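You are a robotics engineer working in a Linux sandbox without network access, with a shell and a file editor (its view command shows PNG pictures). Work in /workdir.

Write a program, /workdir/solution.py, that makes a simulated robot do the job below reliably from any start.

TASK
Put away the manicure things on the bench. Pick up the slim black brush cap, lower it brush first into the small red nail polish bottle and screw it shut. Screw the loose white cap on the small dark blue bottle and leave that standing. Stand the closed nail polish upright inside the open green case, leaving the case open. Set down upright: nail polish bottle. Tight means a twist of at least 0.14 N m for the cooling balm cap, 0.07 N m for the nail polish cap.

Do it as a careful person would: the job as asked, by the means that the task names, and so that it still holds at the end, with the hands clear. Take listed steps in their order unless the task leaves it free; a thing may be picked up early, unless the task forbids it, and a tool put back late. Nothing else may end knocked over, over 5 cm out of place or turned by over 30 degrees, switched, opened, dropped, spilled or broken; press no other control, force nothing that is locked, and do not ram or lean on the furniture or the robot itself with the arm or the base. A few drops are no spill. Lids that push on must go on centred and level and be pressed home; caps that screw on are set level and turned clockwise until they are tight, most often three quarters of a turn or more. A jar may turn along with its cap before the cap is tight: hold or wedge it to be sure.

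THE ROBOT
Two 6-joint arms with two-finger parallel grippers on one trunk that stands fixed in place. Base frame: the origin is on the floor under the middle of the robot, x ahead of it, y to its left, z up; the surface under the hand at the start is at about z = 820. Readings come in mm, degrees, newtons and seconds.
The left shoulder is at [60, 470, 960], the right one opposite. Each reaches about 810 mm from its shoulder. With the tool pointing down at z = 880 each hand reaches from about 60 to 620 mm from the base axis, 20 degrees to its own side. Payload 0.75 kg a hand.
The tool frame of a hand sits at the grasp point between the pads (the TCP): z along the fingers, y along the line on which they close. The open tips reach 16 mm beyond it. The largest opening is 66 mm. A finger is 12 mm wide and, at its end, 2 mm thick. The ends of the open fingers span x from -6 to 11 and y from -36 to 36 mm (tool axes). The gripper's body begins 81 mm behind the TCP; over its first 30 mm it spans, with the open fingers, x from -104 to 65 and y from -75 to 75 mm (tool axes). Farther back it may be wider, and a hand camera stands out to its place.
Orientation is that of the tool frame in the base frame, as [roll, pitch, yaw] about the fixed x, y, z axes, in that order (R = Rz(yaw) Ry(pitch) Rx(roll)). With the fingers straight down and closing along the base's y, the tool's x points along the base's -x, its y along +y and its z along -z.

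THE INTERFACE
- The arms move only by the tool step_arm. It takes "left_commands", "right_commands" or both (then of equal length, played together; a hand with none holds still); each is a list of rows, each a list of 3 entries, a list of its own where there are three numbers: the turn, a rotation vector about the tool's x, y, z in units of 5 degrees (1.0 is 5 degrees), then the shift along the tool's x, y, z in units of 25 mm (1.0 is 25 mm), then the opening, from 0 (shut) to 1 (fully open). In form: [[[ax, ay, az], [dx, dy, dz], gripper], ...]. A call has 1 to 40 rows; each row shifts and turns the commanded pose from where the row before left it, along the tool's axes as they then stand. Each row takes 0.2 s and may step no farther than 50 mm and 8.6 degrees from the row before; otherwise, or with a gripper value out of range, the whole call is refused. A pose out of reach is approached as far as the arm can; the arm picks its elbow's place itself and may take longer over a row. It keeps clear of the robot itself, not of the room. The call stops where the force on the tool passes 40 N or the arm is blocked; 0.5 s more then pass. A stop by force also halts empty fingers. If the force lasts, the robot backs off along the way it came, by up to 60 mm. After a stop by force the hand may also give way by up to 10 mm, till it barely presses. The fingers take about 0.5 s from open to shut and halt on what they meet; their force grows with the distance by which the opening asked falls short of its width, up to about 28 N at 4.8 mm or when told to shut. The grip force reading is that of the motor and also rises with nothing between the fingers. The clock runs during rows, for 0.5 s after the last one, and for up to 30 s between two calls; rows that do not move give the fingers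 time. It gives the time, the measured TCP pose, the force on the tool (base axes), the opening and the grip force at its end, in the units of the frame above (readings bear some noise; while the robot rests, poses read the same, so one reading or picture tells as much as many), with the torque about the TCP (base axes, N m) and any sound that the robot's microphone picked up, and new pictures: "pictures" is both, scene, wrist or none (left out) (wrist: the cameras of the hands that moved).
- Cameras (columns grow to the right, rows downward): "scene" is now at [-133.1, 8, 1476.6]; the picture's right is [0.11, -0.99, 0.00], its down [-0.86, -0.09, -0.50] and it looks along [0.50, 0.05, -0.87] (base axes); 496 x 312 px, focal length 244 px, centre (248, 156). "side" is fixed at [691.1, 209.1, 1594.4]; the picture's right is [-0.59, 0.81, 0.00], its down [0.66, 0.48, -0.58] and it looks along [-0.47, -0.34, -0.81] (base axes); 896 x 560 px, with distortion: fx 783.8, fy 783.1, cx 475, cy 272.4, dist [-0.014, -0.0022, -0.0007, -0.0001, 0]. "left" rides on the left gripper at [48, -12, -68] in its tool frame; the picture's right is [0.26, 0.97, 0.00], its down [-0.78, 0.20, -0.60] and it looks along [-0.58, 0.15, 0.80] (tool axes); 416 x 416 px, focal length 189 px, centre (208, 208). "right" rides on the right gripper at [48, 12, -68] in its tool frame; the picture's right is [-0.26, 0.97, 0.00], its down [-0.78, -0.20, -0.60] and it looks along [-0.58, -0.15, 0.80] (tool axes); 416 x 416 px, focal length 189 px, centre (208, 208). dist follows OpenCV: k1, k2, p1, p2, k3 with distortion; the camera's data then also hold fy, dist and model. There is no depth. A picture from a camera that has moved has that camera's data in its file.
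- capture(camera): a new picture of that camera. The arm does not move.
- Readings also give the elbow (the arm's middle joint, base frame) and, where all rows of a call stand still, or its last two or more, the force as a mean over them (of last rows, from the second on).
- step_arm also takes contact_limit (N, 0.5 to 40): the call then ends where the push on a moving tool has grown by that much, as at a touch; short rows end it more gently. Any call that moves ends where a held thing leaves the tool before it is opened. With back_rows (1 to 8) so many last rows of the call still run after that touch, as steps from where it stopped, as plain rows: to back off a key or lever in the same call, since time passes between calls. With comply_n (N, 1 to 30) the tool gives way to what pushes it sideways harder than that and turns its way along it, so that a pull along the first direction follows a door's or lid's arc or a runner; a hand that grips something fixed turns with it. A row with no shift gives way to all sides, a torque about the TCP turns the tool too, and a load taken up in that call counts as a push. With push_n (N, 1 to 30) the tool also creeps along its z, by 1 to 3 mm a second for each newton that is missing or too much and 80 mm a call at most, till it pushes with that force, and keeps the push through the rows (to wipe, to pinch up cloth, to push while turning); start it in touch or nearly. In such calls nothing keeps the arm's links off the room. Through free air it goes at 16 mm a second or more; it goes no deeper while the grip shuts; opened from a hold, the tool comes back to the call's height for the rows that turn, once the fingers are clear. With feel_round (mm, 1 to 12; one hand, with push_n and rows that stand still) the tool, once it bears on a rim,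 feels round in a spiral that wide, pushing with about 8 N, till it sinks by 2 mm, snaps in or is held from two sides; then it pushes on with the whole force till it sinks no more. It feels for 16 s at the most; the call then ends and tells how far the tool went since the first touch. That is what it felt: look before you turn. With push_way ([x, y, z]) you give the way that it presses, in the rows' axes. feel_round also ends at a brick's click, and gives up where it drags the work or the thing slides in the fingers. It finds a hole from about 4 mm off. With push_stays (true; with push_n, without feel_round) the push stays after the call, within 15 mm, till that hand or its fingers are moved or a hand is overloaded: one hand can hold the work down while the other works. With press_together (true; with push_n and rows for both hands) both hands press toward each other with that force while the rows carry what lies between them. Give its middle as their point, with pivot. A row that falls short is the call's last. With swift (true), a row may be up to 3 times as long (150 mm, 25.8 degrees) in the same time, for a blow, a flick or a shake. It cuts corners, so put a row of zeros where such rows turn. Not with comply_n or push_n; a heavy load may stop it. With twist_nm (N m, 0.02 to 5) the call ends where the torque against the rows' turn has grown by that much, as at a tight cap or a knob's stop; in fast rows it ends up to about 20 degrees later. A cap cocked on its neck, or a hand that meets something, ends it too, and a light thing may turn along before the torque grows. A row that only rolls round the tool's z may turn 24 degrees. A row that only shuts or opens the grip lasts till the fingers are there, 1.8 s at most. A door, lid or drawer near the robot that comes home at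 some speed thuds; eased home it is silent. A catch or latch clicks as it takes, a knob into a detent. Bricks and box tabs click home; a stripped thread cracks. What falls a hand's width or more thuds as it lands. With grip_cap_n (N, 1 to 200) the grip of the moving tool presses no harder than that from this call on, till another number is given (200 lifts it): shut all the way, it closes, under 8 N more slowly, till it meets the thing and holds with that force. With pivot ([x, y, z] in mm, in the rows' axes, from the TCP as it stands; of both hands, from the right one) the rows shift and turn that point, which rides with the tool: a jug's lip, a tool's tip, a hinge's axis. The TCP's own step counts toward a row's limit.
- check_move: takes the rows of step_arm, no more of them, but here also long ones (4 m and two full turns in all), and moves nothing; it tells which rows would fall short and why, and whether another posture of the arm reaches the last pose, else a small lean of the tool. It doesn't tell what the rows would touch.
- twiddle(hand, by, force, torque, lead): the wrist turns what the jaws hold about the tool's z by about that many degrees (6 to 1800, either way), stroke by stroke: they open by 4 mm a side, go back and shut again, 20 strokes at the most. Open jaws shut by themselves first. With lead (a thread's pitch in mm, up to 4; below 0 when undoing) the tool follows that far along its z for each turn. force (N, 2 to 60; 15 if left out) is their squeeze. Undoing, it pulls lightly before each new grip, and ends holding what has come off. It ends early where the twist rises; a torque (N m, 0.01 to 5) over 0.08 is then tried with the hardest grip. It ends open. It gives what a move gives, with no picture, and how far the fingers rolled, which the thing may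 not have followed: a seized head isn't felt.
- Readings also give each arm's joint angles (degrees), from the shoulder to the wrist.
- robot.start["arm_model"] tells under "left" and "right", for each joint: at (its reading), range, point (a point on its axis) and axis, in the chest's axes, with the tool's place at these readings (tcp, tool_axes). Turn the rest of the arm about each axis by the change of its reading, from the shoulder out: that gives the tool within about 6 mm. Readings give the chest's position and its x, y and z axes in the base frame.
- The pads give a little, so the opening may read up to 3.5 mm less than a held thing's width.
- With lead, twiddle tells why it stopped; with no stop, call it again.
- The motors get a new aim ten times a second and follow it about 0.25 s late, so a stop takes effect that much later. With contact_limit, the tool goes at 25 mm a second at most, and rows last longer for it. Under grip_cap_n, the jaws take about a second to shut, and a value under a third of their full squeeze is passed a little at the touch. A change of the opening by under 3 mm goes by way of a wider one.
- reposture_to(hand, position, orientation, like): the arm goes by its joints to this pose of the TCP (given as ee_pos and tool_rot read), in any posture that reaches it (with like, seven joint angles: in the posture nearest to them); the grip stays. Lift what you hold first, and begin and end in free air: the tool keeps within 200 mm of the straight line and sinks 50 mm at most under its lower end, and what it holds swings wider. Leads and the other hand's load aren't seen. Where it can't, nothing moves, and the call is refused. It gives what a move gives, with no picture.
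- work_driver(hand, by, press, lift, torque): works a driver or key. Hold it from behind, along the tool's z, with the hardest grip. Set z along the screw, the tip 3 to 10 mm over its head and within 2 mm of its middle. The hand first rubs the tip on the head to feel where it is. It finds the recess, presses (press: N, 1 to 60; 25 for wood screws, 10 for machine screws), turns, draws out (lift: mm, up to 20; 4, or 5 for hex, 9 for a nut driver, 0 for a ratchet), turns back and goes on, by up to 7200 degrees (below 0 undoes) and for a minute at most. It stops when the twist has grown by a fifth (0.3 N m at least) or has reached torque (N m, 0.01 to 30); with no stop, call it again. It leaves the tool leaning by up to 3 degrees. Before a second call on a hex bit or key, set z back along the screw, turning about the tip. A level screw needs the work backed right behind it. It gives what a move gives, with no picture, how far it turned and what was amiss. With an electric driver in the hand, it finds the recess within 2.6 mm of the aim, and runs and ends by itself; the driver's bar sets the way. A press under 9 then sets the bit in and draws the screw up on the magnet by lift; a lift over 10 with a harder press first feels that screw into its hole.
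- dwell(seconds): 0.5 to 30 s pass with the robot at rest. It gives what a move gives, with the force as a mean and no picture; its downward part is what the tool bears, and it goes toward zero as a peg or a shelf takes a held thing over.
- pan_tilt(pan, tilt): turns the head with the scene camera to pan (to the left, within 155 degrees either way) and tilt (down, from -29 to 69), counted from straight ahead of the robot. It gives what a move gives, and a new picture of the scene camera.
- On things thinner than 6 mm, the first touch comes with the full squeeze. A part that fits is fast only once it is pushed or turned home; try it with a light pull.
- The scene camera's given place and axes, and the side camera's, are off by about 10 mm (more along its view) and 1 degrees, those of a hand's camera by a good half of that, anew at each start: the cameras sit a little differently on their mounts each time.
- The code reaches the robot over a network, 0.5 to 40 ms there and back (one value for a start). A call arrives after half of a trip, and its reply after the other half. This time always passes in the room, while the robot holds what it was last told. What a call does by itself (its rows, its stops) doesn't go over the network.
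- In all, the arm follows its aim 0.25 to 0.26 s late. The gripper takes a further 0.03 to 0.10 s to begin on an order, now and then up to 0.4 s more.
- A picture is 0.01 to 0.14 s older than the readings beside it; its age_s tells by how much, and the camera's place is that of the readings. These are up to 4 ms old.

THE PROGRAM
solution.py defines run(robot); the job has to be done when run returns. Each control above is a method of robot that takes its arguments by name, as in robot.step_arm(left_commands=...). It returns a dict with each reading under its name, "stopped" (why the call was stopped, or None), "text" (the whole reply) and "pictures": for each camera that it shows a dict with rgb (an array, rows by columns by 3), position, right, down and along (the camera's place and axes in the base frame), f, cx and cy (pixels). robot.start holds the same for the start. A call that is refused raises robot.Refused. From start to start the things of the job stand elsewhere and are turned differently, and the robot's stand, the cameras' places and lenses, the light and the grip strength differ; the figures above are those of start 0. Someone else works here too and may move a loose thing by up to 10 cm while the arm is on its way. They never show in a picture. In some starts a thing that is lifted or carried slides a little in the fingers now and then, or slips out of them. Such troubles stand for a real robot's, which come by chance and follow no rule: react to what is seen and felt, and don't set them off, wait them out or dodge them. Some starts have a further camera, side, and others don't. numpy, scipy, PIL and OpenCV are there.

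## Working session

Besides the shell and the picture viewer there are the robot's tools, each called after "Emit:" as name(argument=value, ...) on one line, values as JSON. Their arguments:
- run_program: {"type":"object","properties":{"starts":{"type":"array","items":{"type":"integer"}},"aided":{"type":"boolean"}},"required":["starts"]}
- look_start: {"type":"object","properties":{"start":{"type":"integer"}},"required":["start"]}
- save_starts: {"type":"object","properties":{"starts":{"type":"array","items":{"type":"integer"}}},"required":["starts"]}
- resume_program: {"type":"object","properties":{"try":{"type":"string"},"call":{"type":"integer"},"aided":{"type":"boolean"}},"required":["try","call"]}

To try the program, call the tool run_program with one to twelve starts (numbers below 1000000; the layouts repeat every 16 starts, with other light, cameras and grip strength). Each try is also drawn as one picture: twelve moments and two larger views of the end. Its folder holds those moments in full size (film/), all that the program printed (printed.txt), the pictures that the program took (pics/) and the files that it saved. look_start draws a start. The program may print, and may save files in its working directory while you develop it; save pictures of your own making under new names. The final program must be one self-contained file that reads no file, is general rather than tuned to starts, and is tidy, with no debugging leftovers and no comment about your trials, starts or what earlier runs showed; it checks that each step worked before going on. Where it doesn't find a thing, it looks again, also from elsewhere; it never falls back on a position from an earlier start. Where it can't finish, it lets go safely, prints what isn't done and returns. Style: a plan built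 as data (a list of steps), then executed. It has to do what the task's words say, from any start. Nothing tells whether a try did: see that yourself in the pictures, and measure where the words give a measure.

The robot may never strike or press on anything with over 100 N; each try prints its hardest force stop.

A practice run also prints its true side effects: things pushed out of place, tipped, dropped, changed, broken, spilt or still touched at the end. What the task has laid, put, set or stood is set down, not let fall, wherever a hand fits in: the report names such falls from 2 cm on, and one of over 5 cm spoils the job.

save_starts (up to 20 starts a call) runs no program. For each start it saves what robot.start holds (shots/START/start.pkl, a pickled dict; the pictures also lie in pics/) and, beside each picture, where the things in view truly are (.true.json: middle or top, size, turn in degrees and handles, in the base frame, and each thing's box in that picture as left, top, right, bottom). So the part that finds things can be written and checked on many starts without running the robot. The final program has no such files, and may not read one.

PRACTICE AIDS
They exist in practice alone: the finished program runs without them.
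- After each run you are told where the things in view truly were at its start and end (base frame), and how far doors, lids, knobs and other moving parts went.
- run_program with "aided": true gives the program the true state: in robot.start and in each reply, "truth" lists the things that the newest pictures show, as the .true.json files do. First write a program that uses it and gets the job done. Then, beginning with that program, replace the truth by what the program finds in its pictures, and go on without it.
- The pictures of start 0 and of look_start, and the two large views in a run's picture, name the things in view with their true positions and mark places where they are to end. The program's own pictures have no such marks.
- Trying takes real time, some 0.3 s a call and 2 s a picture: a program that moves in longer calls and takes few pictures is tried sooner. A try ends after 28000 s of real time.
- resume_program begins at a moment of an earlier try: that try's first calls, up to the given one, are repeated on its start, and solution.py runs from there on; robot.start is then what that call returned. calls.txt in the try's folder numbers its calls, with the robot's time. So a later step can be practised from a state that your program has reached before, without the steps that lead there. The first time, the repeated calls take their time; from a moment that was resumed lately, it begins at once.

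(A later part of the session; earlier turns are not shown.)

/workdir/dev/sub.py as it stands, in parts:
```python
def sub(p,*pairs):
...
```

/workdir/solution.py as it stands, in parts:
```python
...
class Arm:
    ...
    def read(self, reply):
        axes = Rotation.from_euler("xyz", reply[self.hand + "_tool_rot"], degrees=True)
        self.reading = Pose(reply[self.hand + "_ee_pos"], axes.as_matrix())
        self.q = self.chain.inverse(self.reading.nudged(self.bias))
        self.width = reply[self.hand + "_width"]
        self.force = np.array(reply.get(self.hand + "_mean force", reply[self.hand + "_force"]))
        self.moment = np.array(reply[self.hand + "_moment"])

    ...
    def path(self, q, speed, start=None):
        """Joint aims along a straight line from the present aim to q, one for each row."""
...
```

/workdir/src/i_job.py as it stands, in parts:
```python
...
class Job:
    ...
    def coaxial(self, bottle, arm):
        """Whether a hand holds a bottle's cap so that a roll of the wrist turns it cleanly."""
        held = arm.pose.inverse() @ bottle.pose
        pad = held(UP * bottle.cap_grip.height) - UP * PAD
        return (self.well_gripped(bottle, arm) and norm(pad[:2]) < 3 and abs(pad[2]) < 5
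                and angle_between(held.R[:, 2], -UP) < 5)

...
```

```bash
cd /workdir; cat src/i_job.py src/j_plan.py
```

```text
# ------------------------------------------------------------------- the job

WORK_AREA = np.array(list(itertools.product(range(315, 480, 10), range(-330, 331, 10))), float)
NEAR_HOME = 30.0  # how far from its first place the blue bottle may be left
CASE_FLOOR = np.array([0.0, -3.0, 3.0])
IDLE_TORQUE = 0.06  # what the wrist reads while it turns freely
# Where a cap feels for the neck, in tool axes.
NUDGES = [np.zeros(3)] * 2 + [1.1 * yaw(angle)[:, 0] for angle in (180, 0, 120, 300, 240, 60)]


class Job:
    """The steps of the job. Each does nothing if its aim is already reached."""

    def __init__(self, robot):
        self.rig = Rig(robot)
        self.world = World(self.rig)
        self.hands = Hands(self.rig, self.world)
        self.in_doubt = False

    def calibrate(self):
        if self.world.clutter is None:
            self.world.calibrate()

    def spots(self, thing, wish, count=3):
        """The best free spots of the bench for a thing, as (cost, place); wish gives each place's own cost.

        The blue bottle's first place is kept for that bottle.
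        """
        balm = self.world.balm
        kept = [] if thing is balm else [balm.bare.points + balm.home]
        room = self.world.space(without=[thing], more=kept).room(WORK_AREA) - thing.shape.radius
        places = np.c_[WORK_AREA, np.full(len(room), self.world.z)]
        costs = wish(places) + (np.maximum(0, 55 - room) / 25) ** 2 + BLOCKED * (room < 18)
        spots = []
        for i in np.argsort(costs):
            if len(spots) < count and all(norm(places[i] - place) > 25 for _, place in spots):
                spots.append((costs[i], places[i]))
        return spots

    def goals(self, thing, wish):
        return [goal for cost, place in self.spots(thing, wish) for goal in standing(place, cost)]

    @staticmethod
    def upright_reach(arm, places, height):
        """The cost of reaching down to some places from this height over them."""
        spare = arm.chain.upper + arm.chain.fore - np.linalg.norm(
            places + UP * (height + arm.chain.hand) - arm.chain.shoulder, axis=-1)
        return (np.maximum(0, 30 - spare) / 20) ** 2 + BLOCKED * (spare < 12)

    @staticmethod
    def leaning_reach(arm, places):
        """The cost of reaching some places with a hand that may lean."""
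        return (np.maximum(0, np.linalg.norm(places - arm.chain.shoulder, axis=-1) - 560) / 90) ** 2

    def turning_cost(self, arm, bottle, place):
        """The cost of a hand's turning a bottle's cap all round at a place."""
        space, body = self.world.space(without=[bottle, bottle.cap]), Body(bottle.cap.grip.opening)
        over = place + UP * (bottle.cap_grip.height + PAD)
        return (self.upright_reach(arm, place, bottle.cap_grip.height + PAD + STANDOFF)
                + max(space.risk(body, arm.facing(over, roll=roll)) for roll in range(0, 360, 30)))

    def make_room(self, bottle):
        """Have a bottle stand where a hand can get its cap and turn it all round."""
        world, cap = self.world, bottle.cap
        if bottle.stage == TIGHT or bottle.held_by_cap and angle_between(bottle.in_hand.R[:, 2], -UP) < 15:
            return
        extra = {arm: 0.0 for arm in self.rig.arms}
        if bottle.stage == OPEN:
            extra = {arm: BLOCKED * (cap.arm is not arm) if cap.arm else
                     min(3.0, self.upright_reach(arm, cap.pose.p, cap.grip.height + PAD + STANDOFF))
                     + norm(cap.pose.p - arm.chain.shoulder) / 100 for arm in extra}
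        extra = {arm: cost - min(extra.values()) for arm, cost in extra.items()}
        here = bottle.pose.p
        staying = min(cost + self.turning_cost(arm, bottle, here) for arm, cost in extra.items())
        if bottle.arm:
            staying = np.inf
        if staying < 1.2:
            return
        spots = []
        for arm, cost in extra.items():
            def wish(places):
                far = np.linalg.norm(places - bottle.home, axis=1)
                return (far / 200 + 0.7 * (bottle is world.balm and far > NEAR_HOME)
                        + self.upright_reach(arm, places, bottle.cap_grip.height + PAD + STANDOFF))
            spots += [(cost + own, self.turning_cost(arm, bottle, place), place)
                      for own, place in self.spots(bottle, wish, 8) if cost + own < BLOCKED]
        spots = sorted(spots, key=lambda spot: spot[0] + spot[1])[:3]
        if not spots:
            raise Trouble(f"there is no room for the {bottle.name}")
        if staying > spots[0][1] + 0.6:
            least = spots[0][0] + spots[0][1]
            self.hands.bring(bottle, [goal for a, b, place in spots for goal in standing(place, a + b - least)])

    def put_cap_on(self, bottle):
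        """Pick up a bottle's cap and lower it onto the neck, watched by both hands' cameras."""
        world, hands, cap = self.world, self.hands, bottle.cap
        if bottle.stage > OPEN:
            return
        mouth = bottle.bare.height
        lift = mouth - bottle.seat + SLIDE + 8
        seats = standing(bottle.pose(UP * bottle.seat))
        if not cap.arm:
            hands.take(cap, hands.plan_pick(cap, seats, lift, lean_cost=6, unwound=True))
            hands.lift(cap)
        hands.carry(cap, seats, lift, unwound=True)
        arm, other = cap.arm, self.rig.other(cap.arm)
        world.confirm(bottle, [world.look(arm)])
        eyes = [arm] + [other] * hands.watch(other, bottle.pose(UP * mouth), [bottle, cap])
        if not any(self.enter(bottle, eyes, nudge) for nudge in NUDGES):
            hands.lift(cap)
            raise Trouble(f"the {cap.name} does not find the neck")
        for height in np.arange(mouth - 13, bottle.seat + 7, -9):
            hands.hold_at(cap, bottle.pose(UP * height), 0.8, 3, askew=90, tries=4)
        seated = hands.lower(cap, bottle.pose(UP * bottle.seat))
        views = world.views_of(bottle, [world.look(eye) for eye in eyes])
        pose, score = fit_shape(bottle.bare, views, bottle.pose, ON_BENCH)
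        seated = seated and score > SEEN and norm((pose.p - cap.pose.p)[:2]) < 3.5
        bottle.reach_stage(CAPPED)
        bottle.hand_to(arm, bottle.pose if seated else cap.pose @ Pose(-UP * bottle.seat), bottle.cap_grip)
        cap.hand_to(None)
        if not seated:
            self.try_thread(bottle, eyes)

    def enter(self, bottle, eyes, nudge):
        """Line a cap up over its bottle and lower it a little; tells whether it passed the neck's rim."""
        world, cap, arm = self.world, bottle.cap, bottle.cap.arm
        mouth = world.z + bottle.bare.height
        for _ in range(4):
            views = [world.look(eye) for eye in eyes]
            if cap.pose.p[2] < mouth - 3:
                return True
            world.confirm_pair(bottle, views)
            over = np.r_[(bottle.pose.p + arm.pose.R @ nudge)[:2], mouth]
            if norm((over - cap.pose.p)[:2]) < 0.9 and cap.pose.p[2] < mouth + 5:
                break
            self.hands.hold_at(cap, over + UP * 12, 3, 11, tries=3)
            self.hands.sink(cap, over)
        for depth in (4.5, 6.0):
            self.rig.shift(arm, over - UP * depth - cap.pose.p, speed=20)
            self.rig.pause(arm)
            if cap.pose.p[2] < mouth - 3:
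                return True
        self.rig.shift(arm, UP * 14)
        return False

    def take_cap(self, bottle):
        """Grip the cap of a standing bottle straight from above, with the wrist unwound."""
        self.hands.take(bottle, self.hands.plan_pick(bottle, [], grips=[bottle.cap_grip], leans=[0], unwound=True))

    @staticmethod
    def well_gripped(bottle, arm):
        return arm.grip == 0 and abs(arm.width - bottle.cap_grip.width) < 2.5

    def coaxial(self, bottle, arm):
        """Whether a hand holds a bottle's cap so that a roll of the wrist turns it cleanly."""
        held = arm.pose.inverse() @ bottle.pose
        pad = held(UP * bottle.cap_grip.height) - UP * PAD
        return (self.well_gripped(bottle, arm) and norm(pad[:2]) < 3 and abs(pad[2]) < 5
                and angle_between(held.R[:, 2], -UP) < 5)

    def screw(self, bottle):
        """Press the cap on and turn it clockwise as far as the wrist goes."""
        world, rig, hands = self.world, self.rig, self.hands
        if bottle.stage > CAPPED:
            return
        if bottle.arm and not (self.coaxial(bottle, bottle.arm) and bottle.arm.roll < -60):
            hands.release(bottle, world.z)
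        if not bottle.arm:
            self.take_cap(bottle)
        arm, other = bottle.arm, rig.other(bottle.arm)
        eyes = [arm] + [other] * hands.watch(other, bottle.pose(UP * bottle.bare.height), [bottle])
        rig.twist(arm, ROLL_END - arm.roll, push_n=8, push_way=list(-arm.chain.forward(arm.aim).R[2]))
        bottle.hand_to(arm, straightened(bottle.pose, np.r_[bottle.pose.p[:2], world.z]))
        self.try_thread(bottle, eyes)

    def try_thread(self, bottle, eyes):
        """Lift a cap a little; its thread has taken if the bottle is seen to come along."""
        below = straightened(bottle.pose, np.r_[bottle.pose.p[:2], self.world.z])
        self.hands.lift(bottle, 20)
        cap = bottle.pose(bottle.cap.shape.parts[0][0] + UP * bottle.seat)
        views = [self.world.look(eye).behind([cap]) for eye in eyes]
        turns = [Pose(R=yaw(angle)) for angle in range(0, bottle.shape.period, 30)]
        stayed = best_fit(bottle.bare, views, [below @ t for t in turns], ON_BENCH)
        came = best_fit(bottle.bare, views, [bottle.pose @ t for t in turns], [3, 3, 3, 2, 2, 15])
        if came[1] < max(stayed[1], 0.75 * SEEN):
            bottle.leave_cap()
            self.hands.lift(bottle.cap, bottle.bare.height - bottle.seat + 10)
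            raise Trouble(f"the thread of the {bottle.cap.name} did not take")
        bottle.hand_to(bottle.arm, came[0])
        bottle.reach_stage(SCREWED)

    def tighten(self, bottle):
        """Hold the bottle in one hand and turn the cap with the other until the torque says it is tight."""
        hands = self.hands
        if bottle.stage == TIGHT:
            return
        if not bottle.arm:
            self.take_cap(bottle)
            hands.lift(bottle)
        arm = bottle.arm
        arounds = range(0, 360, 90 if bottle.grip.square else 15)
        hands.meet(bottle, bottle.grip, [grasp_pose(bottle.grip, around, 90) for around in arounds], turning=True)
        loads = []
        try:
            for _ in range(4):
                if not (self.coaxial(bottle, arm) and arm.roll < 70):
                    self.regrip(bottle)
                if self.turn_tight(bottle, arm, loads):
                    bottle.reach_stage(TIGHT)
                    break
            else:
                raise Trouble(f"the {bottle.cap.name} did not get tight")
            if not self.well_gripped(bottle, arm):
                self.regrip(bottle)
        finally:
            if self.well_gripped(bottle, arm):
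                bottle.hand_to(arm, grip=bottle.cap_grip)
            hands.draw_back(self.rig.other(bottle.arm))

    def turn_tight(self, bottle, arm, loads):
        """Turn a cap on in small steps and note each step's load, as a multiple of the tight torque.

        It is tight after a good way under load that ends firm, or a longer one on which the fingers slip.
        The joint sticks and slips, so a load is a mean over some steps. A cap that slips
        wanders out of the fingers, so the turning also ends when they close in.
        """
        width, torques = arm.width, []
        while len(torques) < 60 and arm.roll < ROLL_END - 2 and arm.width > width - 1.2:
            self.rig.twist(arm, 2, rest=0)
            torques.append(arm.torque - IDLE_TORQUE)
            loads.append(sum(torques[-6:]) / 6 / bottle.torque)
            loaded, firm = (sum(load > least for load in loads) for least in (1.2, 2.1))
            if loaded >= 12 and firm >= 3 or loaded >= 18:
                return True
        return False

    def regrip(self, bottle):
        """While one hand holds a bottle crosswise, the other takes its cap anew with the wrist unwound."""
        rig, holder, arm = self.rig, bottle.arm, self.rig.other(bottle.arm)
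        rig.set_grip(arm, bottle.cap_grip.opening)
        rig.move({arm: arm.pose.backed(25)}, 50)
        tools = [grasp_pose(bottle.cap_grip, around, 0) for around in range(0, 360, 10)]
        tool = min(tools, key=lambda tool: arm.strain(bottle.pose @ tool) * 30
                   + arm.chain.sense * arm.joints_for(bottle.pose @ tool)[5])
        rig.move({arm: (bottle.pose @ tool).backed(25)})
        self.world.confirm_held(bottle, [self.world.look(arm), self.world.look(holder)])
        rig.settle(arm, bottle.pose @ tool)
        rig.set_grip(arm, 0)
        if not self.well_gripped(bottle, arm):
            raise Trouble(f"the fingers missed the {bottle.cap.name}")

    def set_aside(self, bottle):
        """Stand a closed bottle on the bench, where the hand that reaches the case can get it."""
        case = self.world.case
        if not bottle.arm:
            return
        arm = min(self.rig.arms, key=lambda arm: norm(case.pose.p - arm.chain.shoulder))
        self.hands.bring(bottle, self.goals(bottle, lambda places: (
            self.leaning_reach(arm, places) + self.upright_reach(bottle.arm, places, 120)
            + np.linalg.norm(places - case.pose.p, axis=1) / 300)))

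    def put_back(self, bottle):
        """Stand a bottle where it stood at first, or near there while that place is taken."""
        home, arm = bottle.home, bottle.arm
        shifts = np.array([np.zeros(3)] + [yaw(angle)[:, 0] * 15 for angle in (120, 180, 240)])
        free = self.world.space(without=[bottle]).room(home + shifts) > bottle.shape.radius + 8
        goals = [goal for shift in shifts[free] for goal in standing(home + shift, norm(shift) / 40)]
        if bottle.held_by_cap or arm and not goals:
            self.hands.bring(bottle, self.goals(bottle, lambda places: (
                self.upright_reach(arm, places, 130) + np.linalg.norm(places - home, axis=1) / 25)))
        if goals and (bottle.arm or bottle.strayed or norm((bottle.pose.p - home)[:2]) > NEAR_HOME):
            self.hands.bring(bottle, goals)

    def stowed(self, bottle):
        place = self.world.case.pose.inverse()(bottle.pose.p)
        return not bottle.arm and bottle.upright and abs(place[0]) < 36 and abs(place[1]) < 20

    def stow(self, bottle):
        """Stand a bottle in the open case."""
        case = self.world.case
        if bottle.strayed or not self.stowed(bottle):
            self.hands.bring(bottle, standing(case.pose(CASE_FLOOR)), lift=36 + SLIDE + 8, into=case)
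        if not self.stowed(bottle):
            raise Trouble(f"the {bottle.name} does not stand in the case")

    def look_over(self, bottle):
        """See that a bottle still stands as it was left."""
        self.clear_hands()
        self.world.confirm(bottle, best_views(self.world.survey(self.rig.arms), bottle.middle))

    def take_stock(self):
        """See what the hands still hold, and find what is lost. In doubt, empty them and look in any case."""
        world = self.world
        for arm in self.rig.arms:
            thing = world.load(arm)
            if thing and not arm.holds(thing.held_at):
                self.hands.give_up(thing)
        if self.in_doubt:
            self.empty_hands(but=[world.polish.cap])
        for arms in ([arm for arm in self.rig.arms if not world.load(arm)], self.rig.arms):
            if arms and (self.in_doubt or any(thing.lost for thing in world.things)):
                self.in_doubt = False
                for arm in sorted(self.rig.arms, key=lambda arm: arm.pose.p[2]):
                    self.hands.park(arm)
                world.find_all(world.survey(arms))
        for thing in world.things:
            if thing.lost:
                raise Trouble(f"the {thing.name} is nowhere to be seen")

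    def set_down(self, thing):
        """Stand a held thing on a free spot near its first place."""
        self.hands.bring(thing, self.goals(thing, lambda places: (
            self.upright_reach(thing.arm, places, 130) + np.linalg.norm(places - thing.home, axis=1) / 200)))

    def empty_hands(self, but=()):
        """Set down what the hands hold. The brush cap won't stand, so it is best kept."""
        for thing in self.world.things:
            if thing.arm and thing not in but:
                with contextlib.suppress(Trouble):
                    self.set_down(thing)
                if thing.arm:
                    self.hands.let_go(thing.arm)

    def move_aside(self, thing):
        """Move a thing, standing or lying, to a roomy spot between the arms; tells whether a hand could get it."""
        hands = self.hands
        goals = self.goals(thing, lambda places: sum(self.leaning_reach(arm, places) for arm in self.rig.arms)
                           + BLOCKED * (np.linalg.norm((places - thing.middle)[:, :2], axis=1) < 30))
        if not thing.arm:
            grasp = (hands.plan_pick(thing, goals) if thing.upright else
                     hands.plan_pick(thing, [], grips=thing.shared + thing.grips, leans=CROSSWISE + SLANTING))
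            if not grasp:
                return False
            hands.take(thing, grasp)
            hands.lift(thing)
        if thing.pose.R[2, 2] > 0.5:
            hands.bring(thing, goals)
        else:
            lying = Pose(UP * thing.shape.radius, thing.pose.R) @ Pose(-thing.shape.middle)
            hands.carry(thing, [(cost, goal @ lying) for cost, goal in goals])
            hands.let_go(thing.arm)
        return True

    def free_up(self):
        """Move aside what no hand could get at, or else the nearest thing that crowds it."""
        things, brush = self.world.things, self.world.polish.cap
        for thing in things:
            if thing.awkward:
                self.empty_hands(but=[thing, brush])
                thing.awkward = False
                gaps = {other: norm(other.middle - thing.middle) for other in things
                        if other.grip and not (other is brush and brush.upright)}
                any(self.move_aside(other) for other in sorted(gaps, key=gaps.get) if gaps[other] < 120)

    def right_fallen(self):
        """Pick up what lies on its side, and turn it upright by passing it to the other hand."""
        hands = self.hands
        for thing in self.world.things:
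            if not thing.arm and not thing.upright:
                self.empty_hands()
                hands.take(thing, hands.plan_pick(thing, [], grips=thing.shared[:1], leans=CROSSWISE))
                hands.lift(thing)
            if thing.held_crosswise:
                hands.hand_over(thing)
                if isinstance(thing, Bottle):
                    self.set_down(thing)

    def clear_hands(self):
        """Set down whatever is still held, and take both hands away."""
        self.empty_hands()
        for arm in self.rig.arms:
            self.hands.park(arm)


# ------------------------------------------------------------------ the plan

TRIES_A_STEP, TRIES_IN_ALL = 6, 20
SETBACKS = (Trouble, ValueError, cv2.error)  # the last two come from a fit that a picture can't support

# Each step: what it does, the method that does it, and the bottles that it is about.
PLAN = [
    ("look over the bench", Job.calibrate),
    ("find the things", Job.take_stock),
    ("free up what no hand could get at", Job.free_up),
    ("right what has fallen", Job.right_fallen),
    ("make room for the nail polish", Job.make_room, "polish"),
    ("lower the brush cap into the nail polish", Job.put_cap_on, "polish"),
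    ("screw the brush cap on", Job.screw, "polish"),
    ("tighten the brush cap", Job.tighten, "polish"),
    ("set the nail polish down", Job.set_aside, "polish"),
    ("make room for the blue bottle", Job.make_room, "balm"),
    ("put the white cap on the blue bottle", Job.put_cap_on, "balm"),
    ("screw the white cap on", Job.screw, "balm"),
    ("tighten the white cap", Job.tighten, "balm"),
    ("leave the blue bottle standing in its place", Job.put_back, "balm"),
    ("stand the nail polish in the case", Job.stow, "polish"),
    ("put the blue bottle back if its place was taken", Job.put_back, "balm"),
    ("see that the blue bottle still stands", Job.look_over, "balm"),
    ("take the hands away", Job.clear_hands),
]


def carry_out(job, plan):
    """Go through a plan, from its top again after any trouble; gives the steps that are left undone."""
    failures, done = collections.Counter(), 0
    while sum(failures.values()) < TRIES_IN_ALL and max(failures.values(), default=0) < TRIES_A_STEP:
        for index, (words, step, *bottles) in enumerate(plan):
            try:
                step(job, *[getattr(job.world, name) for name in bottles])
            except SETBACKS as trouble:
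                print(f"Could not {words}: {trouble}.")
                failures[index] += 1
                job.in_doubt = failures[index] % 2 == 0
                done = index if bottles else done
                break
        else:
            return []
    return plan[done:-1]


def run(robot):
    job = Job(robot)
    undone = carry_out(job, PLAN)
    if undone and job.world.clutter is not None:
        with contextlib.suppress(*SETBACKS):
            job.clear_hands()
    print("Not done: " + "; ".join(step[0] for step in undone) + "." if undone else "The job is done.")
```

```bash
cd /workdir; cat src/h_hands.py
```

```text
# ------------------------------------------------------------ the hands' skills

STANDOFF = 60.0  # how far back along the fingers a hand looks before it goes in
LIFT = 28.0
BORNE = 14.0  # the upward force that is more than the joints' friction
LEANS = (0, 12, -12, 24, -24, 36, -36, 48, -48)
CROSSWISE = (-90, 96, -102, 105, -114, 114)
SLANTING = (78, -78, 66, -66, 54, -54)

# An arm, where it takes a thing, and the tool's pose in the thing's frame.
Grasp = collections.namedtuple("Grasp", "arm grip tool")


def grasp_pose(grip, around, lean, depth=PAD):
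    """The tool's pose on a thing: turned around its axis, leaning from it, the axis so deep in the fingers."""
    R = yaw(around) @ turn([0, lean, 0]) @ DOWN
    return Pose(UP * grip.height - depth * R[:, 2], R)


def standing(place, cost=0.0):
    """Goals for a thing that is to stand at a place, turned any way."""
    return [(cost, Pose(place, yaw(angle))) for angle in range(0, 360, 15)]


def straightened(pose, place):
    return Pose(place, swing(pose.R[:, 2], UP) @ pose.R)


class Stop:
    """Costs of a hand's stop at a thing: it comes and goes along its fingers, or lifts the thing."""

    def __init__(self, arm, grip, space, lift=LIFT, unwound=False):
        self.arm, self.space, self.lift, self.unwound = arm, space, lift, unwound
        self.body = Body(grip.opening)

    def poses(self, pose):
        return [pose.shifted(UP * self.lift), pose.backed(STANDOFF), pose]

    def strain(self, pose):
        if pose.R[2, 2] > -0.5 or self.arm.chain.stretch(pose) < 10:
            return BLOCKED
        roll = self.arm.chain.sense * self.arm.joints_for(pose)[5]
        wish = (roll + ROLL_END) / 150 if self.unwound else 0.1 * abs(roll) / ROLL_END
        return max(map(self.arm.strain, self.poses(pose))) + wish

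    def risk(self, pose):
        return max(self.space.risk(self.body, at) for at in self.poses(pose) + [pose.backed(STANDOFF / 2)])

    def best(self, goals, tool):
        """The cost of the best of some (cost, pose) goals for a thing so held, and the tool's pose there."""
        return cheapest([(cost + self.strain(goal @ tool), goal @ tool) for cost, goal in goals], self.risk)


class Hands:
    """Moves that carry things about, each of them checked."""

    def __init__(self, rig, world):
        self.rig, self.world = rig, world

    def travel(self, arm, goal, speed=130.0):
        """Go to a pose by a way that is clear; a load is carried no higher than need be."""
        world, load = self.world, self.world.load(arm)
        space, body = world.space(arm), world.body(arm)
        if space.risk(body, arm.pose) >= BLOCKED:
            self.rig.move({arm: arm.pose.shifted(UP * LIFT) if load else arm.pose.backed(STANDOFF)}, 50)

        def raised(pose, level):
            pose = pose.shifted(UP * max(0, world.z + level - pose(body.points)[:, 2].min()))
            while arm.chain.stretch(pose) < 14 and pose.p[0] > 200:
                pose = pose.shifted(-5 * yaw(arm.heading(pose.p))[:, 0])
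            return pose

        def way(level):
            aims, last = [], arm.pose
            for stop in (raised(last, level), raised(goal, level), goal):
                if norm(stop.p - last.p) + norm(turn_of(stop.R.T @ last.R)) > 3:
                    aims += arm.path_to(arm.joints_for(stop), speed, aims[-1] if aims else None)
                    aims, last = aims + aims[-1:], stop
            return aims or [arm.aim]

        def risk(aims):
            risks = [space.risk(body, arm.tool_at(q), comfort=24) for q in aims]
            return max(risks) + 0.1 * sum(risks)

        liked = 120 if not load and norm((goal.p - arm.pose.p)[:2]) > 50 else 0
        ways = [(abs(level - liked) / 200, way(level)) for level in (0, 30, 55, 85, 120, 160, 200)]
        self.rig.play({arm: cheapest(ways, risk, np.inf)[1]}, 1)
        if norm(arm.pose.p - goal.p) > 35:
            raise Trouble(f"the {arm.hand} hand did not get to its place")

    def park(self, arm):
        """Take a hand out of the other's way; a load stays upright."""
        place = np.array([290, 380 * arm.side, self.world.z + 200])
        if norm(arm.pose.p - place) > 25:
            kept = Pose(place, yaw(arm.heading(place) - arm.heading(arm.pose.p)) @ arm.pose.R)
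            self.travel(arm, kept if self.world.load(arm) and arm.reaches(kept) else arm.facing(place, 10), 160)

    def plan_pick(self, thing, goals, lift=LIFT, grips=None, leans=LEANS, lean_cost=0.6, unwound=False):
        """The best grasp from which a thing can reach one of its goals, if there is one."""
        grips = [grip._replace(play=play) for grip in grips or thing.grips for play in (PLAY, LEAST_PLAY)]
        space, options = self.world.space(without=[thing]), []
        itself = Space(-np.inf, [[0, 0]], [thing.pose(thing.shape.points)])
        free = [arm for arm in self.rig.arms if not self.world.load(arm)]
        depths = (PAD,) if thing.upright else (PAD, PAD + 5)
        for arm, grip, lean, depth in itertools.product(free, grips, leans, depths):
            here = Stop(arm, grip, space, unwound=unwound and not goals)
            arounds = range(0, 360, 90 if grip.square and thing.upright else 15)
            tools = [grasp_pose(grip, around, lean, depth) for around in arounds]
            strains = [here.strain(thing.pose @ tool) for tool in tools]
            if min(strains) >= BLOCKED or itself.risk(here.body, thing.pose @ tools[0]) >= BLOCKED:
                continue
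            cost = lean_cost * abs(abs(lean) - abs(leans[0])) / 48 + (depth - PAD) / 5 + (PLAY - grip.play) / 4
            cost += Stop(arm, grip, space, lift, unwound).best(goals, tools[0])[0] if goals else 0
            options += [(cost + strain, (here, Grasp(arm, grip, tool))) for strain, tool in zip(strains, tools)]
        option = cheapest(options, lambda option: option[0].risk(thing.pose @ option[1].tool))[1]
        return option and option[1]

    def close_on(self, thing, grasp):
        """From the standoff, go in to a thing and grip it."""
        arm, goal = grasp.arm, thing.pose @ grasp.tool
        self.rig.settle(arm, goal.backed(STANDOFF), 3, 8, tries=3)
        self.rig.settle(arm, goal.backed(9), 1.5, 3, speed=70, tries=4)
        self.rig.settle(arm, goal)
        self.rig.set_grip(arm, 0)
        if not -4.5 < arm.width - grasp.grip.width < 3.5:
            self.rig.set_grip(arm, grasp.grip.opening)
            self.rig.move({arm: goal.backed(STANDOFF)}, 60)
            thing.lost = not thing.arm
            raise Trouble(f"the fingers missed the {thing.name}")

    def take(self, thing, grasp):
        """Grip a resting thing."""
        thing.strayed = False
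        if not grasp:
            thing.awkward = True
            raise Trouble(f"no hand can get at the {thing.name}")
        arm, planned = grasp.arm, thing.pose @ grasp.tool
        stop = Stop(arm, grasp.grip, self.world.space(without=[thing]))
        self.park(self.rig.other(arm))
        arm.grip = grasp.grip.opening
        self.travel(arm, planned.backed(STANDOFF))
        for _ in range(3):
            moved = self.world.confirm(thing, [self.world.look(arm)])
            goal = thing.pose @ grasp.tool
            if norm(turn_of(planned.R.T @ goal.R)) > 20 or stop.risk(goal) > BLOCKED + 4:
                raise Trouble(f"seen from nearby, the {thing.name} needs another grasp")
            if moved < 2.5:
                break
            self.rig.move({arm: goal.backed(STANDOFF)}, 50)
        self.close_on(thing, grasp)
        aside = arm.pose.inverse()(thing.pose(UP * grasp.grip.height))[1]
        thing.hand_to(arm, thing.pose.shifted(-aside * arm.pose.R[:, 1]), grasp.grip)

    def lift(self, thing, height=LIFT):
        arm = thing.arm
        self.rig.settle(arm, arm.pose.shifted(UP * height), 9, 5, tries=3)
        if not arm.holds(thing.held_at):
            raise Trouble(f"the {thing.name} did not stay in the fingers")

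    def carry(self, thing, goals, lift=LIFT, unwound=False):
        """Bring a held thing over the best of its goals; gives that place."""
        arm = thing.arm
        self.park(self.rig.other(arm))
        stop = Stop(arm, thing.held_at, self.world.space(without=[thing]), lift, unwound)
        pose = stop.best(goals, thing.in_hand.inverse())[1]
        if not pose:
            thing.awkward = True
            raise Trouble(f"the hand can't bring the {thing.name} to its place")
        self.travel(arm, pose.shifted(UP * lift), 100)
        return pose(thing.in_hand.p)

    def hold_at(self, thing, place, within, height, askew=3.0, tries=9):
        """Hold a thing with its foot at a place, and upright if it leans by more than askew."""
        arm = thing.arm
        pose = straightened(thing.pose, place) @ thing.in_hand.inverse()
        if angle_between(thing.pose.R[:, 2], UP) < askew or not arm.reaches(pose):
            pose = arm.pose.shifted(place - thing.pose.p)
        self.rig.settle(arm, pose, within, height, thing.in_hand.p, 40, tries)

    def sink(self, thing, place):
        """Bring a thing down to just over a place. In small steps no joint turns back, so it keeps to its line."""
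        for _ in range(12):
            off = place - thing.pose.p
            if off[2] > -4.5 and norm(off[:2]) < 0.6:
                return
            rise = 9 if off[2] > -2.5 else np.clip(off[2] + 2.5, min(-3, off[2] / 2), -1)
            self.rig.shift(thing.arm, np.r_[off[:2], rise], thing.in_hand.p, speed=20)

    def lower(self, thing, place):
        """Lower a thing in small steps until something bears it; tells whether its foot is then at the place."""
        arm, stalls = thing.arm, 0
        with self.rig.touching(arm):
            self.hold_at(thing, place + UP * min(12, thing.pose.p[2] - place[2]), 1.5, 3, askew=5, tries=5)
            for _ in range(16):
                before = thing.pose.p
                self.rig.shift(arm, np.r_[(place - before)[:2], -3.5 * (1 + stalls)], speed=20)
                stalls = (stalls + 1) * (before[2] - thing.pose.p[2] < 1.5 or arm.force[2] > BORNE)
                if stalls > (thing.pose.p[2] > place[2] + 2):
                    break
        return abs(thing.pose.p[2] - place[2]) < 5

    def release(self, thing, z):
        """Let go of a thing that stands on the level z, draw back and see that it stays."""
        arm = thing.arm
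        thing.hand_to(None, straightened(thing.pose, np.r_[thing.middle[:2], z]))
        self.rig.set_grip(arm, thing.held_at.opening)
        self.rig.move({arm: arm.pose.backed(STANDOFF)}, 60)
        self.world.confirm(thing, [self.world.look(arm)])

    def bring(self, thing, goals, lift=LIFT, into=None):
        """Pick a thing up, unless it is held, and stand it at one of its goals, which may lie in another thing."""
        if not thing.arm:
            self.take(thing, self.plan_pick(thing, goals, lift))
            self.lift(thing)
        place = self.carry(thing, goals, lift)
        views = [self.world.look(thing.arm)]
        self.world.confirm_held(thing, views)
        if into:
            place = into.pose.inverse()(place)
            self.world.confirm(into, views)
            place = into.pose(place)
        self.lower(thing, place)
        self.release(thing, place[2])

    def plan_meeting(self, thing, grip, tools, turning):
        """Where a hand holds a thing out to the other, and the best of some tool poses on it for that one."""
        arm, other = thing.arm, self.rig.other(thing.arm)
        own, theirs = Body(thing.held_at.opening), Body(grip.opening)
        space, options = self.world.space(without=[thing]), []
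        palm = cKDTree(thing.in_hand.inverse()(PALM))
        tools = [tool for tool in tools if palm.query(tool(theirs.points))[0].min() > 10]
        for tilt, roll, tool in itertools.product((45,) if turning else (45, 57), range(0, 360, 15), tools):
            R = turn([-tilt * arm.side, 0, 0]) @ DOWN @ yaw(roll)
            askew = angle_between(R @ thing.in_hand.R @ tool.R[:, 2], [0, arm.side, -1])
            if askew > (10 if turning else 30):
                continue
            for x, y, height in itertools.product((320, 360), (0, -50, 50), (75, 110, 145, 180)):
                pose = Pose([x, y, self.world.z + height] - R @ thing.in_hand(UP * grip.height), R)
                wound = turning * (arm.chain.sense * arm.joints_for(pose)[5] + 180)
                cost = (height + wound + askew) / 150 + arm.strain(pose) + other.strain(pose @ thing.in_hand @ tool)
                options.append((cost, (pose, tool)))

        def risk(option):
            pose, taking = option[0], option[0] @ thing.in_hand @ option[1]
            poses = [pose @ Pose(R=yaw(roll)) for roll in range(0, 360, 45)] if turning else [pose]
            return max([space.risk(own, at, 24) for at in poses]
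                       + [space.risk(theirs, taking.backed(back), 24) for back in (0, STANDOFF)])

        option = cheapest(options, risk)[1]
        if not option:
            raise Trouble("there is no room for the hands to meet")
        return option

    def meet(self, thing, grip, tools, turning=False):
        """Hold a thing out to the other hand, which grips it too."""
        arm, other = thing.arm, self.rig.other(thing.arm)
        meeting, tool = self.plan_meeting(thing, grip, tools, turning)
        self.park(other)
        self.travel(arm, meeting, 100)
        other.grip = grip.opening
        self.travel(other, (thing.pose @ tool).backed(STANDOFF))
        self.world.confirm_held(thing, [self.world.look(arm), self.world.look(other)])
        self.close_on(thing, Grasp(other, grip, tool))
        thing.hand_to(other, grip=grip)

    def draw_back(self, arm):
        """Open a hand and draw it back along its fingers."""
        self.rig.set_grip(arm, arm.width + PLAY)
        self.rig.move({arm: arm.pose.backed(STANDOFF)}, 70)

    def hand_over(self, thing):
        """Pass a thing that is held crosswise to the other hand, which takes it from its top."""
        arm, grip = thing.arm, max(thing.grips + thing.shared, key=lambda grip: grip.height)
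        around = bearing(thing.in_hand.R[1])
        self.meet(thing, grip, [grasp_pose(grip, around + half, 0) for half in (0, 180)])
        self.draw_back(arm)

    def let_go(self, arm):
        """Lower what a hand holds to the bench, wherever it is, and open the fingers."""
        thing = self.world.load(arm)
        drop = max(0, thing.pose(thing.shape.points)[:, 2].min() - self.world.z)
        with contextlib.suppress(Trouble):
            self.rig.settle(arm, arm.pose.shifted(-UP * drop), 5, 2, speed=25, tries=4)
        thing.hand_to(None)
        self.draw_back(arm)

    def give_up(self, thing):
        """Part with a thing that has slid out of its grip. It may still hang by its top, so it is lowered first."""
        if thing.arm.width > 3:
            thing.hand_to(thing.arm, thing.pose @ Pose(UP * (thing.pad_height + 5 - thing.shape.height)))
            self.let_go(thing.arm)
        thing.hand_to(None)
        thing.lost = thing.strayed = True

    def watch(self, arm, point, subjects=()):
        """Bring a free hand to where its camera sees a point from the side, clear of a hand that turns over it."""
        world, body, options = self.world, Body(FULL_OPEN), []
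        turning = sweep(CIRCLE, (75, 110), (112, 140), (112, 240)) + [*point[:2], world.z]
        space, between = world.space(arm, more=[turning]), world.space(without=subjects).solids
        for lean, swerve, away, height in itertools.product((45, 28), (0, 22, -22, 44, -44), (140, 175, 210),
                                                            (70, 105, 140)):
            place = point[:2] - away * yaw(arm.heading(point) + swerve)[:2, 0]
            pose = Pose([*place, world.z + height], arm.facing(point, lean, swerve=swerve).R)
            options.append((away / 100 + height / 100 + arm.strain(pose), pose))

        def further(pose):
            line = subdivide([pose(arm.eye().p), point], 8)
            return space.risk(body, pose, comfort=24) + 3 * (between.query(line)[0].min() < 22)

        pose = cheapest(options, further)[1]
        if pose:
            arm.grip = FULL_OPEN
            self.travel(arm, pose, 160)
        return bool(pose)
```

```bash
cd /workdir; python3 - <<'E'
import sys; sys.path.insert(0,'dev')
from sub import sub
sub('src/i_job.py',("""            for _ in range(4):
                if not (self.coaxial(bottle, arm) and arm.roll < 70):
""","""            for _ in range(4):
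                if loads or not (self.coaxial(bottle, arm) and arm.roll < 70):
"""))
E
diff <(cat dev/src_051/*.py) <(cat src/*.py); cat src/*.py > solution.py; awk 'length>120' solution.py | wc -l; python3 -m pyflakes solution.py 2>&1 | head; python3 -c "import ast;ast.parse(open('solution.py').read())"; grep -n "open(\|pickle\|truth\|/workdir\|print(" solution.py; mkdir -p dev/src_056; cp src/*.py dev/src_056/
```

```text
730a731,735
>     def turned_like(self, pose, other):
>         """Of the poses in which it looks as in this one, the one that is nearest to another."""
>         alike = [pose @ Pose(R=yaw(angle)) for angle in range(0, 360, self.period)]
>         return min(alike, key=lambda turned: norm(turned.R - other.R))
> 
1278c1283
<             thing.rest, thing.lost = pose, False
---
>             thing.rest, thing.lost = thing.shape.turned_like(pose, thing.pose or pose), False
1420c1425,1426
<         arm = grasp.arm
---
>         arm, planned = grasp.arm, thing.pose @ grasp.tool
>         stop = Stop(arm, grasp.grip, self.world.space(without=[thing]))
1423c1429
<         self.travel(arm, (thing.pose @ grasp.tool).backed(STANDOFF))
---
>         self.travel(arm, planned.backed(STANDOFF))
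1425c1431,1435
<             if self.world.confirm(thing, [self.world.look(arm)]) < 2.5:
---
>             moved = self.world.confirm(thing, [self.world.look(arm)])
>             goal = thing.pose @ grasp.tool
>             if norm(turn_of(planned.R.T @ goal.R)) > 20 or stop.risk(goal) > BLOCKED + 4:
>                 raise Trouble(f"seen from nearby, the {thing.name} needs another grasp")
>             if moved < 2.5:
1427c1437
<             self.rig.move({arm: (thing.pose @ grasp.tool).backed(STANDOFF)}, 50)
---
>             self.rig.move({arm: goal.backed(STANDOFF)}, 50)
1619,1620c1629,1635
<         """The best free spots of the bench for a thing, as (cost, place); wish gives each place's own cost."""
<         room = self.world.space(without=[thing]).room(WORK_AREA) - thing.shape.radius
---
>         """The best free spots of the bench for a thing, as (cost, place); wish gives each place's own cost.
> 
>         The blue bottle's first place is kept for that bottle.
>         """
>         balm = self.world.balm
>         kept = [] if thing is balm else [balm.bare.points + balm.home]
>         room = self.world.space(without=[thing], more=kept).room(WORK_AREA) - thing.shape.radius
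1791a1807
>         loads = []
1794c1810
<                 if not (self.coaxial(bottle, arm) and arm.roll < 70):
---
>                 if loads or not (self.coaxial(bottle, arm) and arm.roll < 70):
1796c1812
<                 if self.turn_tight(bottle, arm):
---
>                 if self.turn_tight(bottle, arm, loads):
1808,1809c1824,1825
<     def turn_tight(self, bottle, arm):
<         """Turn a cap until the torque stays at twice the tight one, or the fingers keep slipping above that.
---
>     def turn_tight(self, bottle, arm, loads):
>         """Turn a cap on in small steps and note each step's load, as a multiple of the tight torque.
1811,1812c1827,1829
<         The joint sticks and slips, so the torque is a mean over some small steps. A cap that
<         slips wanders out of the fingers, so the turning also ends when they close in.
---
>         It is tight after a good way under load that ends firm, or a longer one on which the fingers slip.
>         The joint sticks and slips, so a load is a mean over some steps. A cap that slips
>         wanders out of the fingers, so the turning also ends when they close in.
1814,1817c1831,1832
<         width, torques, firm, slipping = arm.width, [], 0, 0
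<         for _ in range(60):
<             if arm.roll >= ROLL_END - 2 or arm.width <= width - 1.2 or firm == 3 or slipping == 18:
<                 break
---
>         width, torques = arm.width, []
>         while len(torques) < 60 and arm.roll < ROLL_END - 2 and arm.width > width - 1.2:
1820,1822c1835,1839
<             load = sum(torques[-6:]) / 6 / bottle.torque
<             firm, slipping = firm + (load > 2.1), slipping + (load > 1.2)
<         return firm > 0 or slipping == 18
---
>             loads.append(sum(torques[-6:]) / 6 / bottle.torque)
>             loaded, firm = (sum(load > least for load in loads) for least in (1.2, 2.1))
>             if loaded >= 12 and firm >= 3 or loaded >= 18:
>                 return True
>         return False
1850c1867
<         """Stand a bottle where it stood at first."""
---
>         """Stand a bottle where it stood at first, or near there while that place is taken."""
1852c1869,1872
<         if bottle.held_by_cap:
---
>         shifts = np.array([np.zeros(3)] + [yaw(angle)[:, 0] * 15 for angle in (120, 180, 240)])
>         free = self.world.space(without=[bottle]).room(home + shifts) > bottle.shape.radius + 8
>         goals = [goal for shift in shifts[free] for goal in standing(home + shift, norm(shift) / 40)]
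>         if bottle.held_by_cap or arm and not goals:
1855,1857c1875,1876
<         if bottle.arm or bottle.strayed or norm((bottle.pose.p - home)[:2]) > NEAR_HOME:
<             shifts = [(0, 0, 0)] + [yaw(angle)[:, 0] * 15 for angle in (120, 180, 240)]
<             self.hands.bring(bottle, [goal for shift in shifts for goal in standing(home + shift, norm(shift) / 40)])
---
>         if goals and (bottle.arm or bottle.strayed or norm((bottle.pose.p - home)[:2]) > NEAR_HOME):
>             self.hands.bring(bottle, goals)
1981a2001
>     ("put the blue bottle back if its place was taken", Job.put_back, "balm"),
0
python3.13: No module named pyflakes
2015:                print(f"Could not {words}: {trouble}.")
2031:    print("Not done: " + "; ".join(step[0] for step in undone) + "." if undone else "The job is done.")
```

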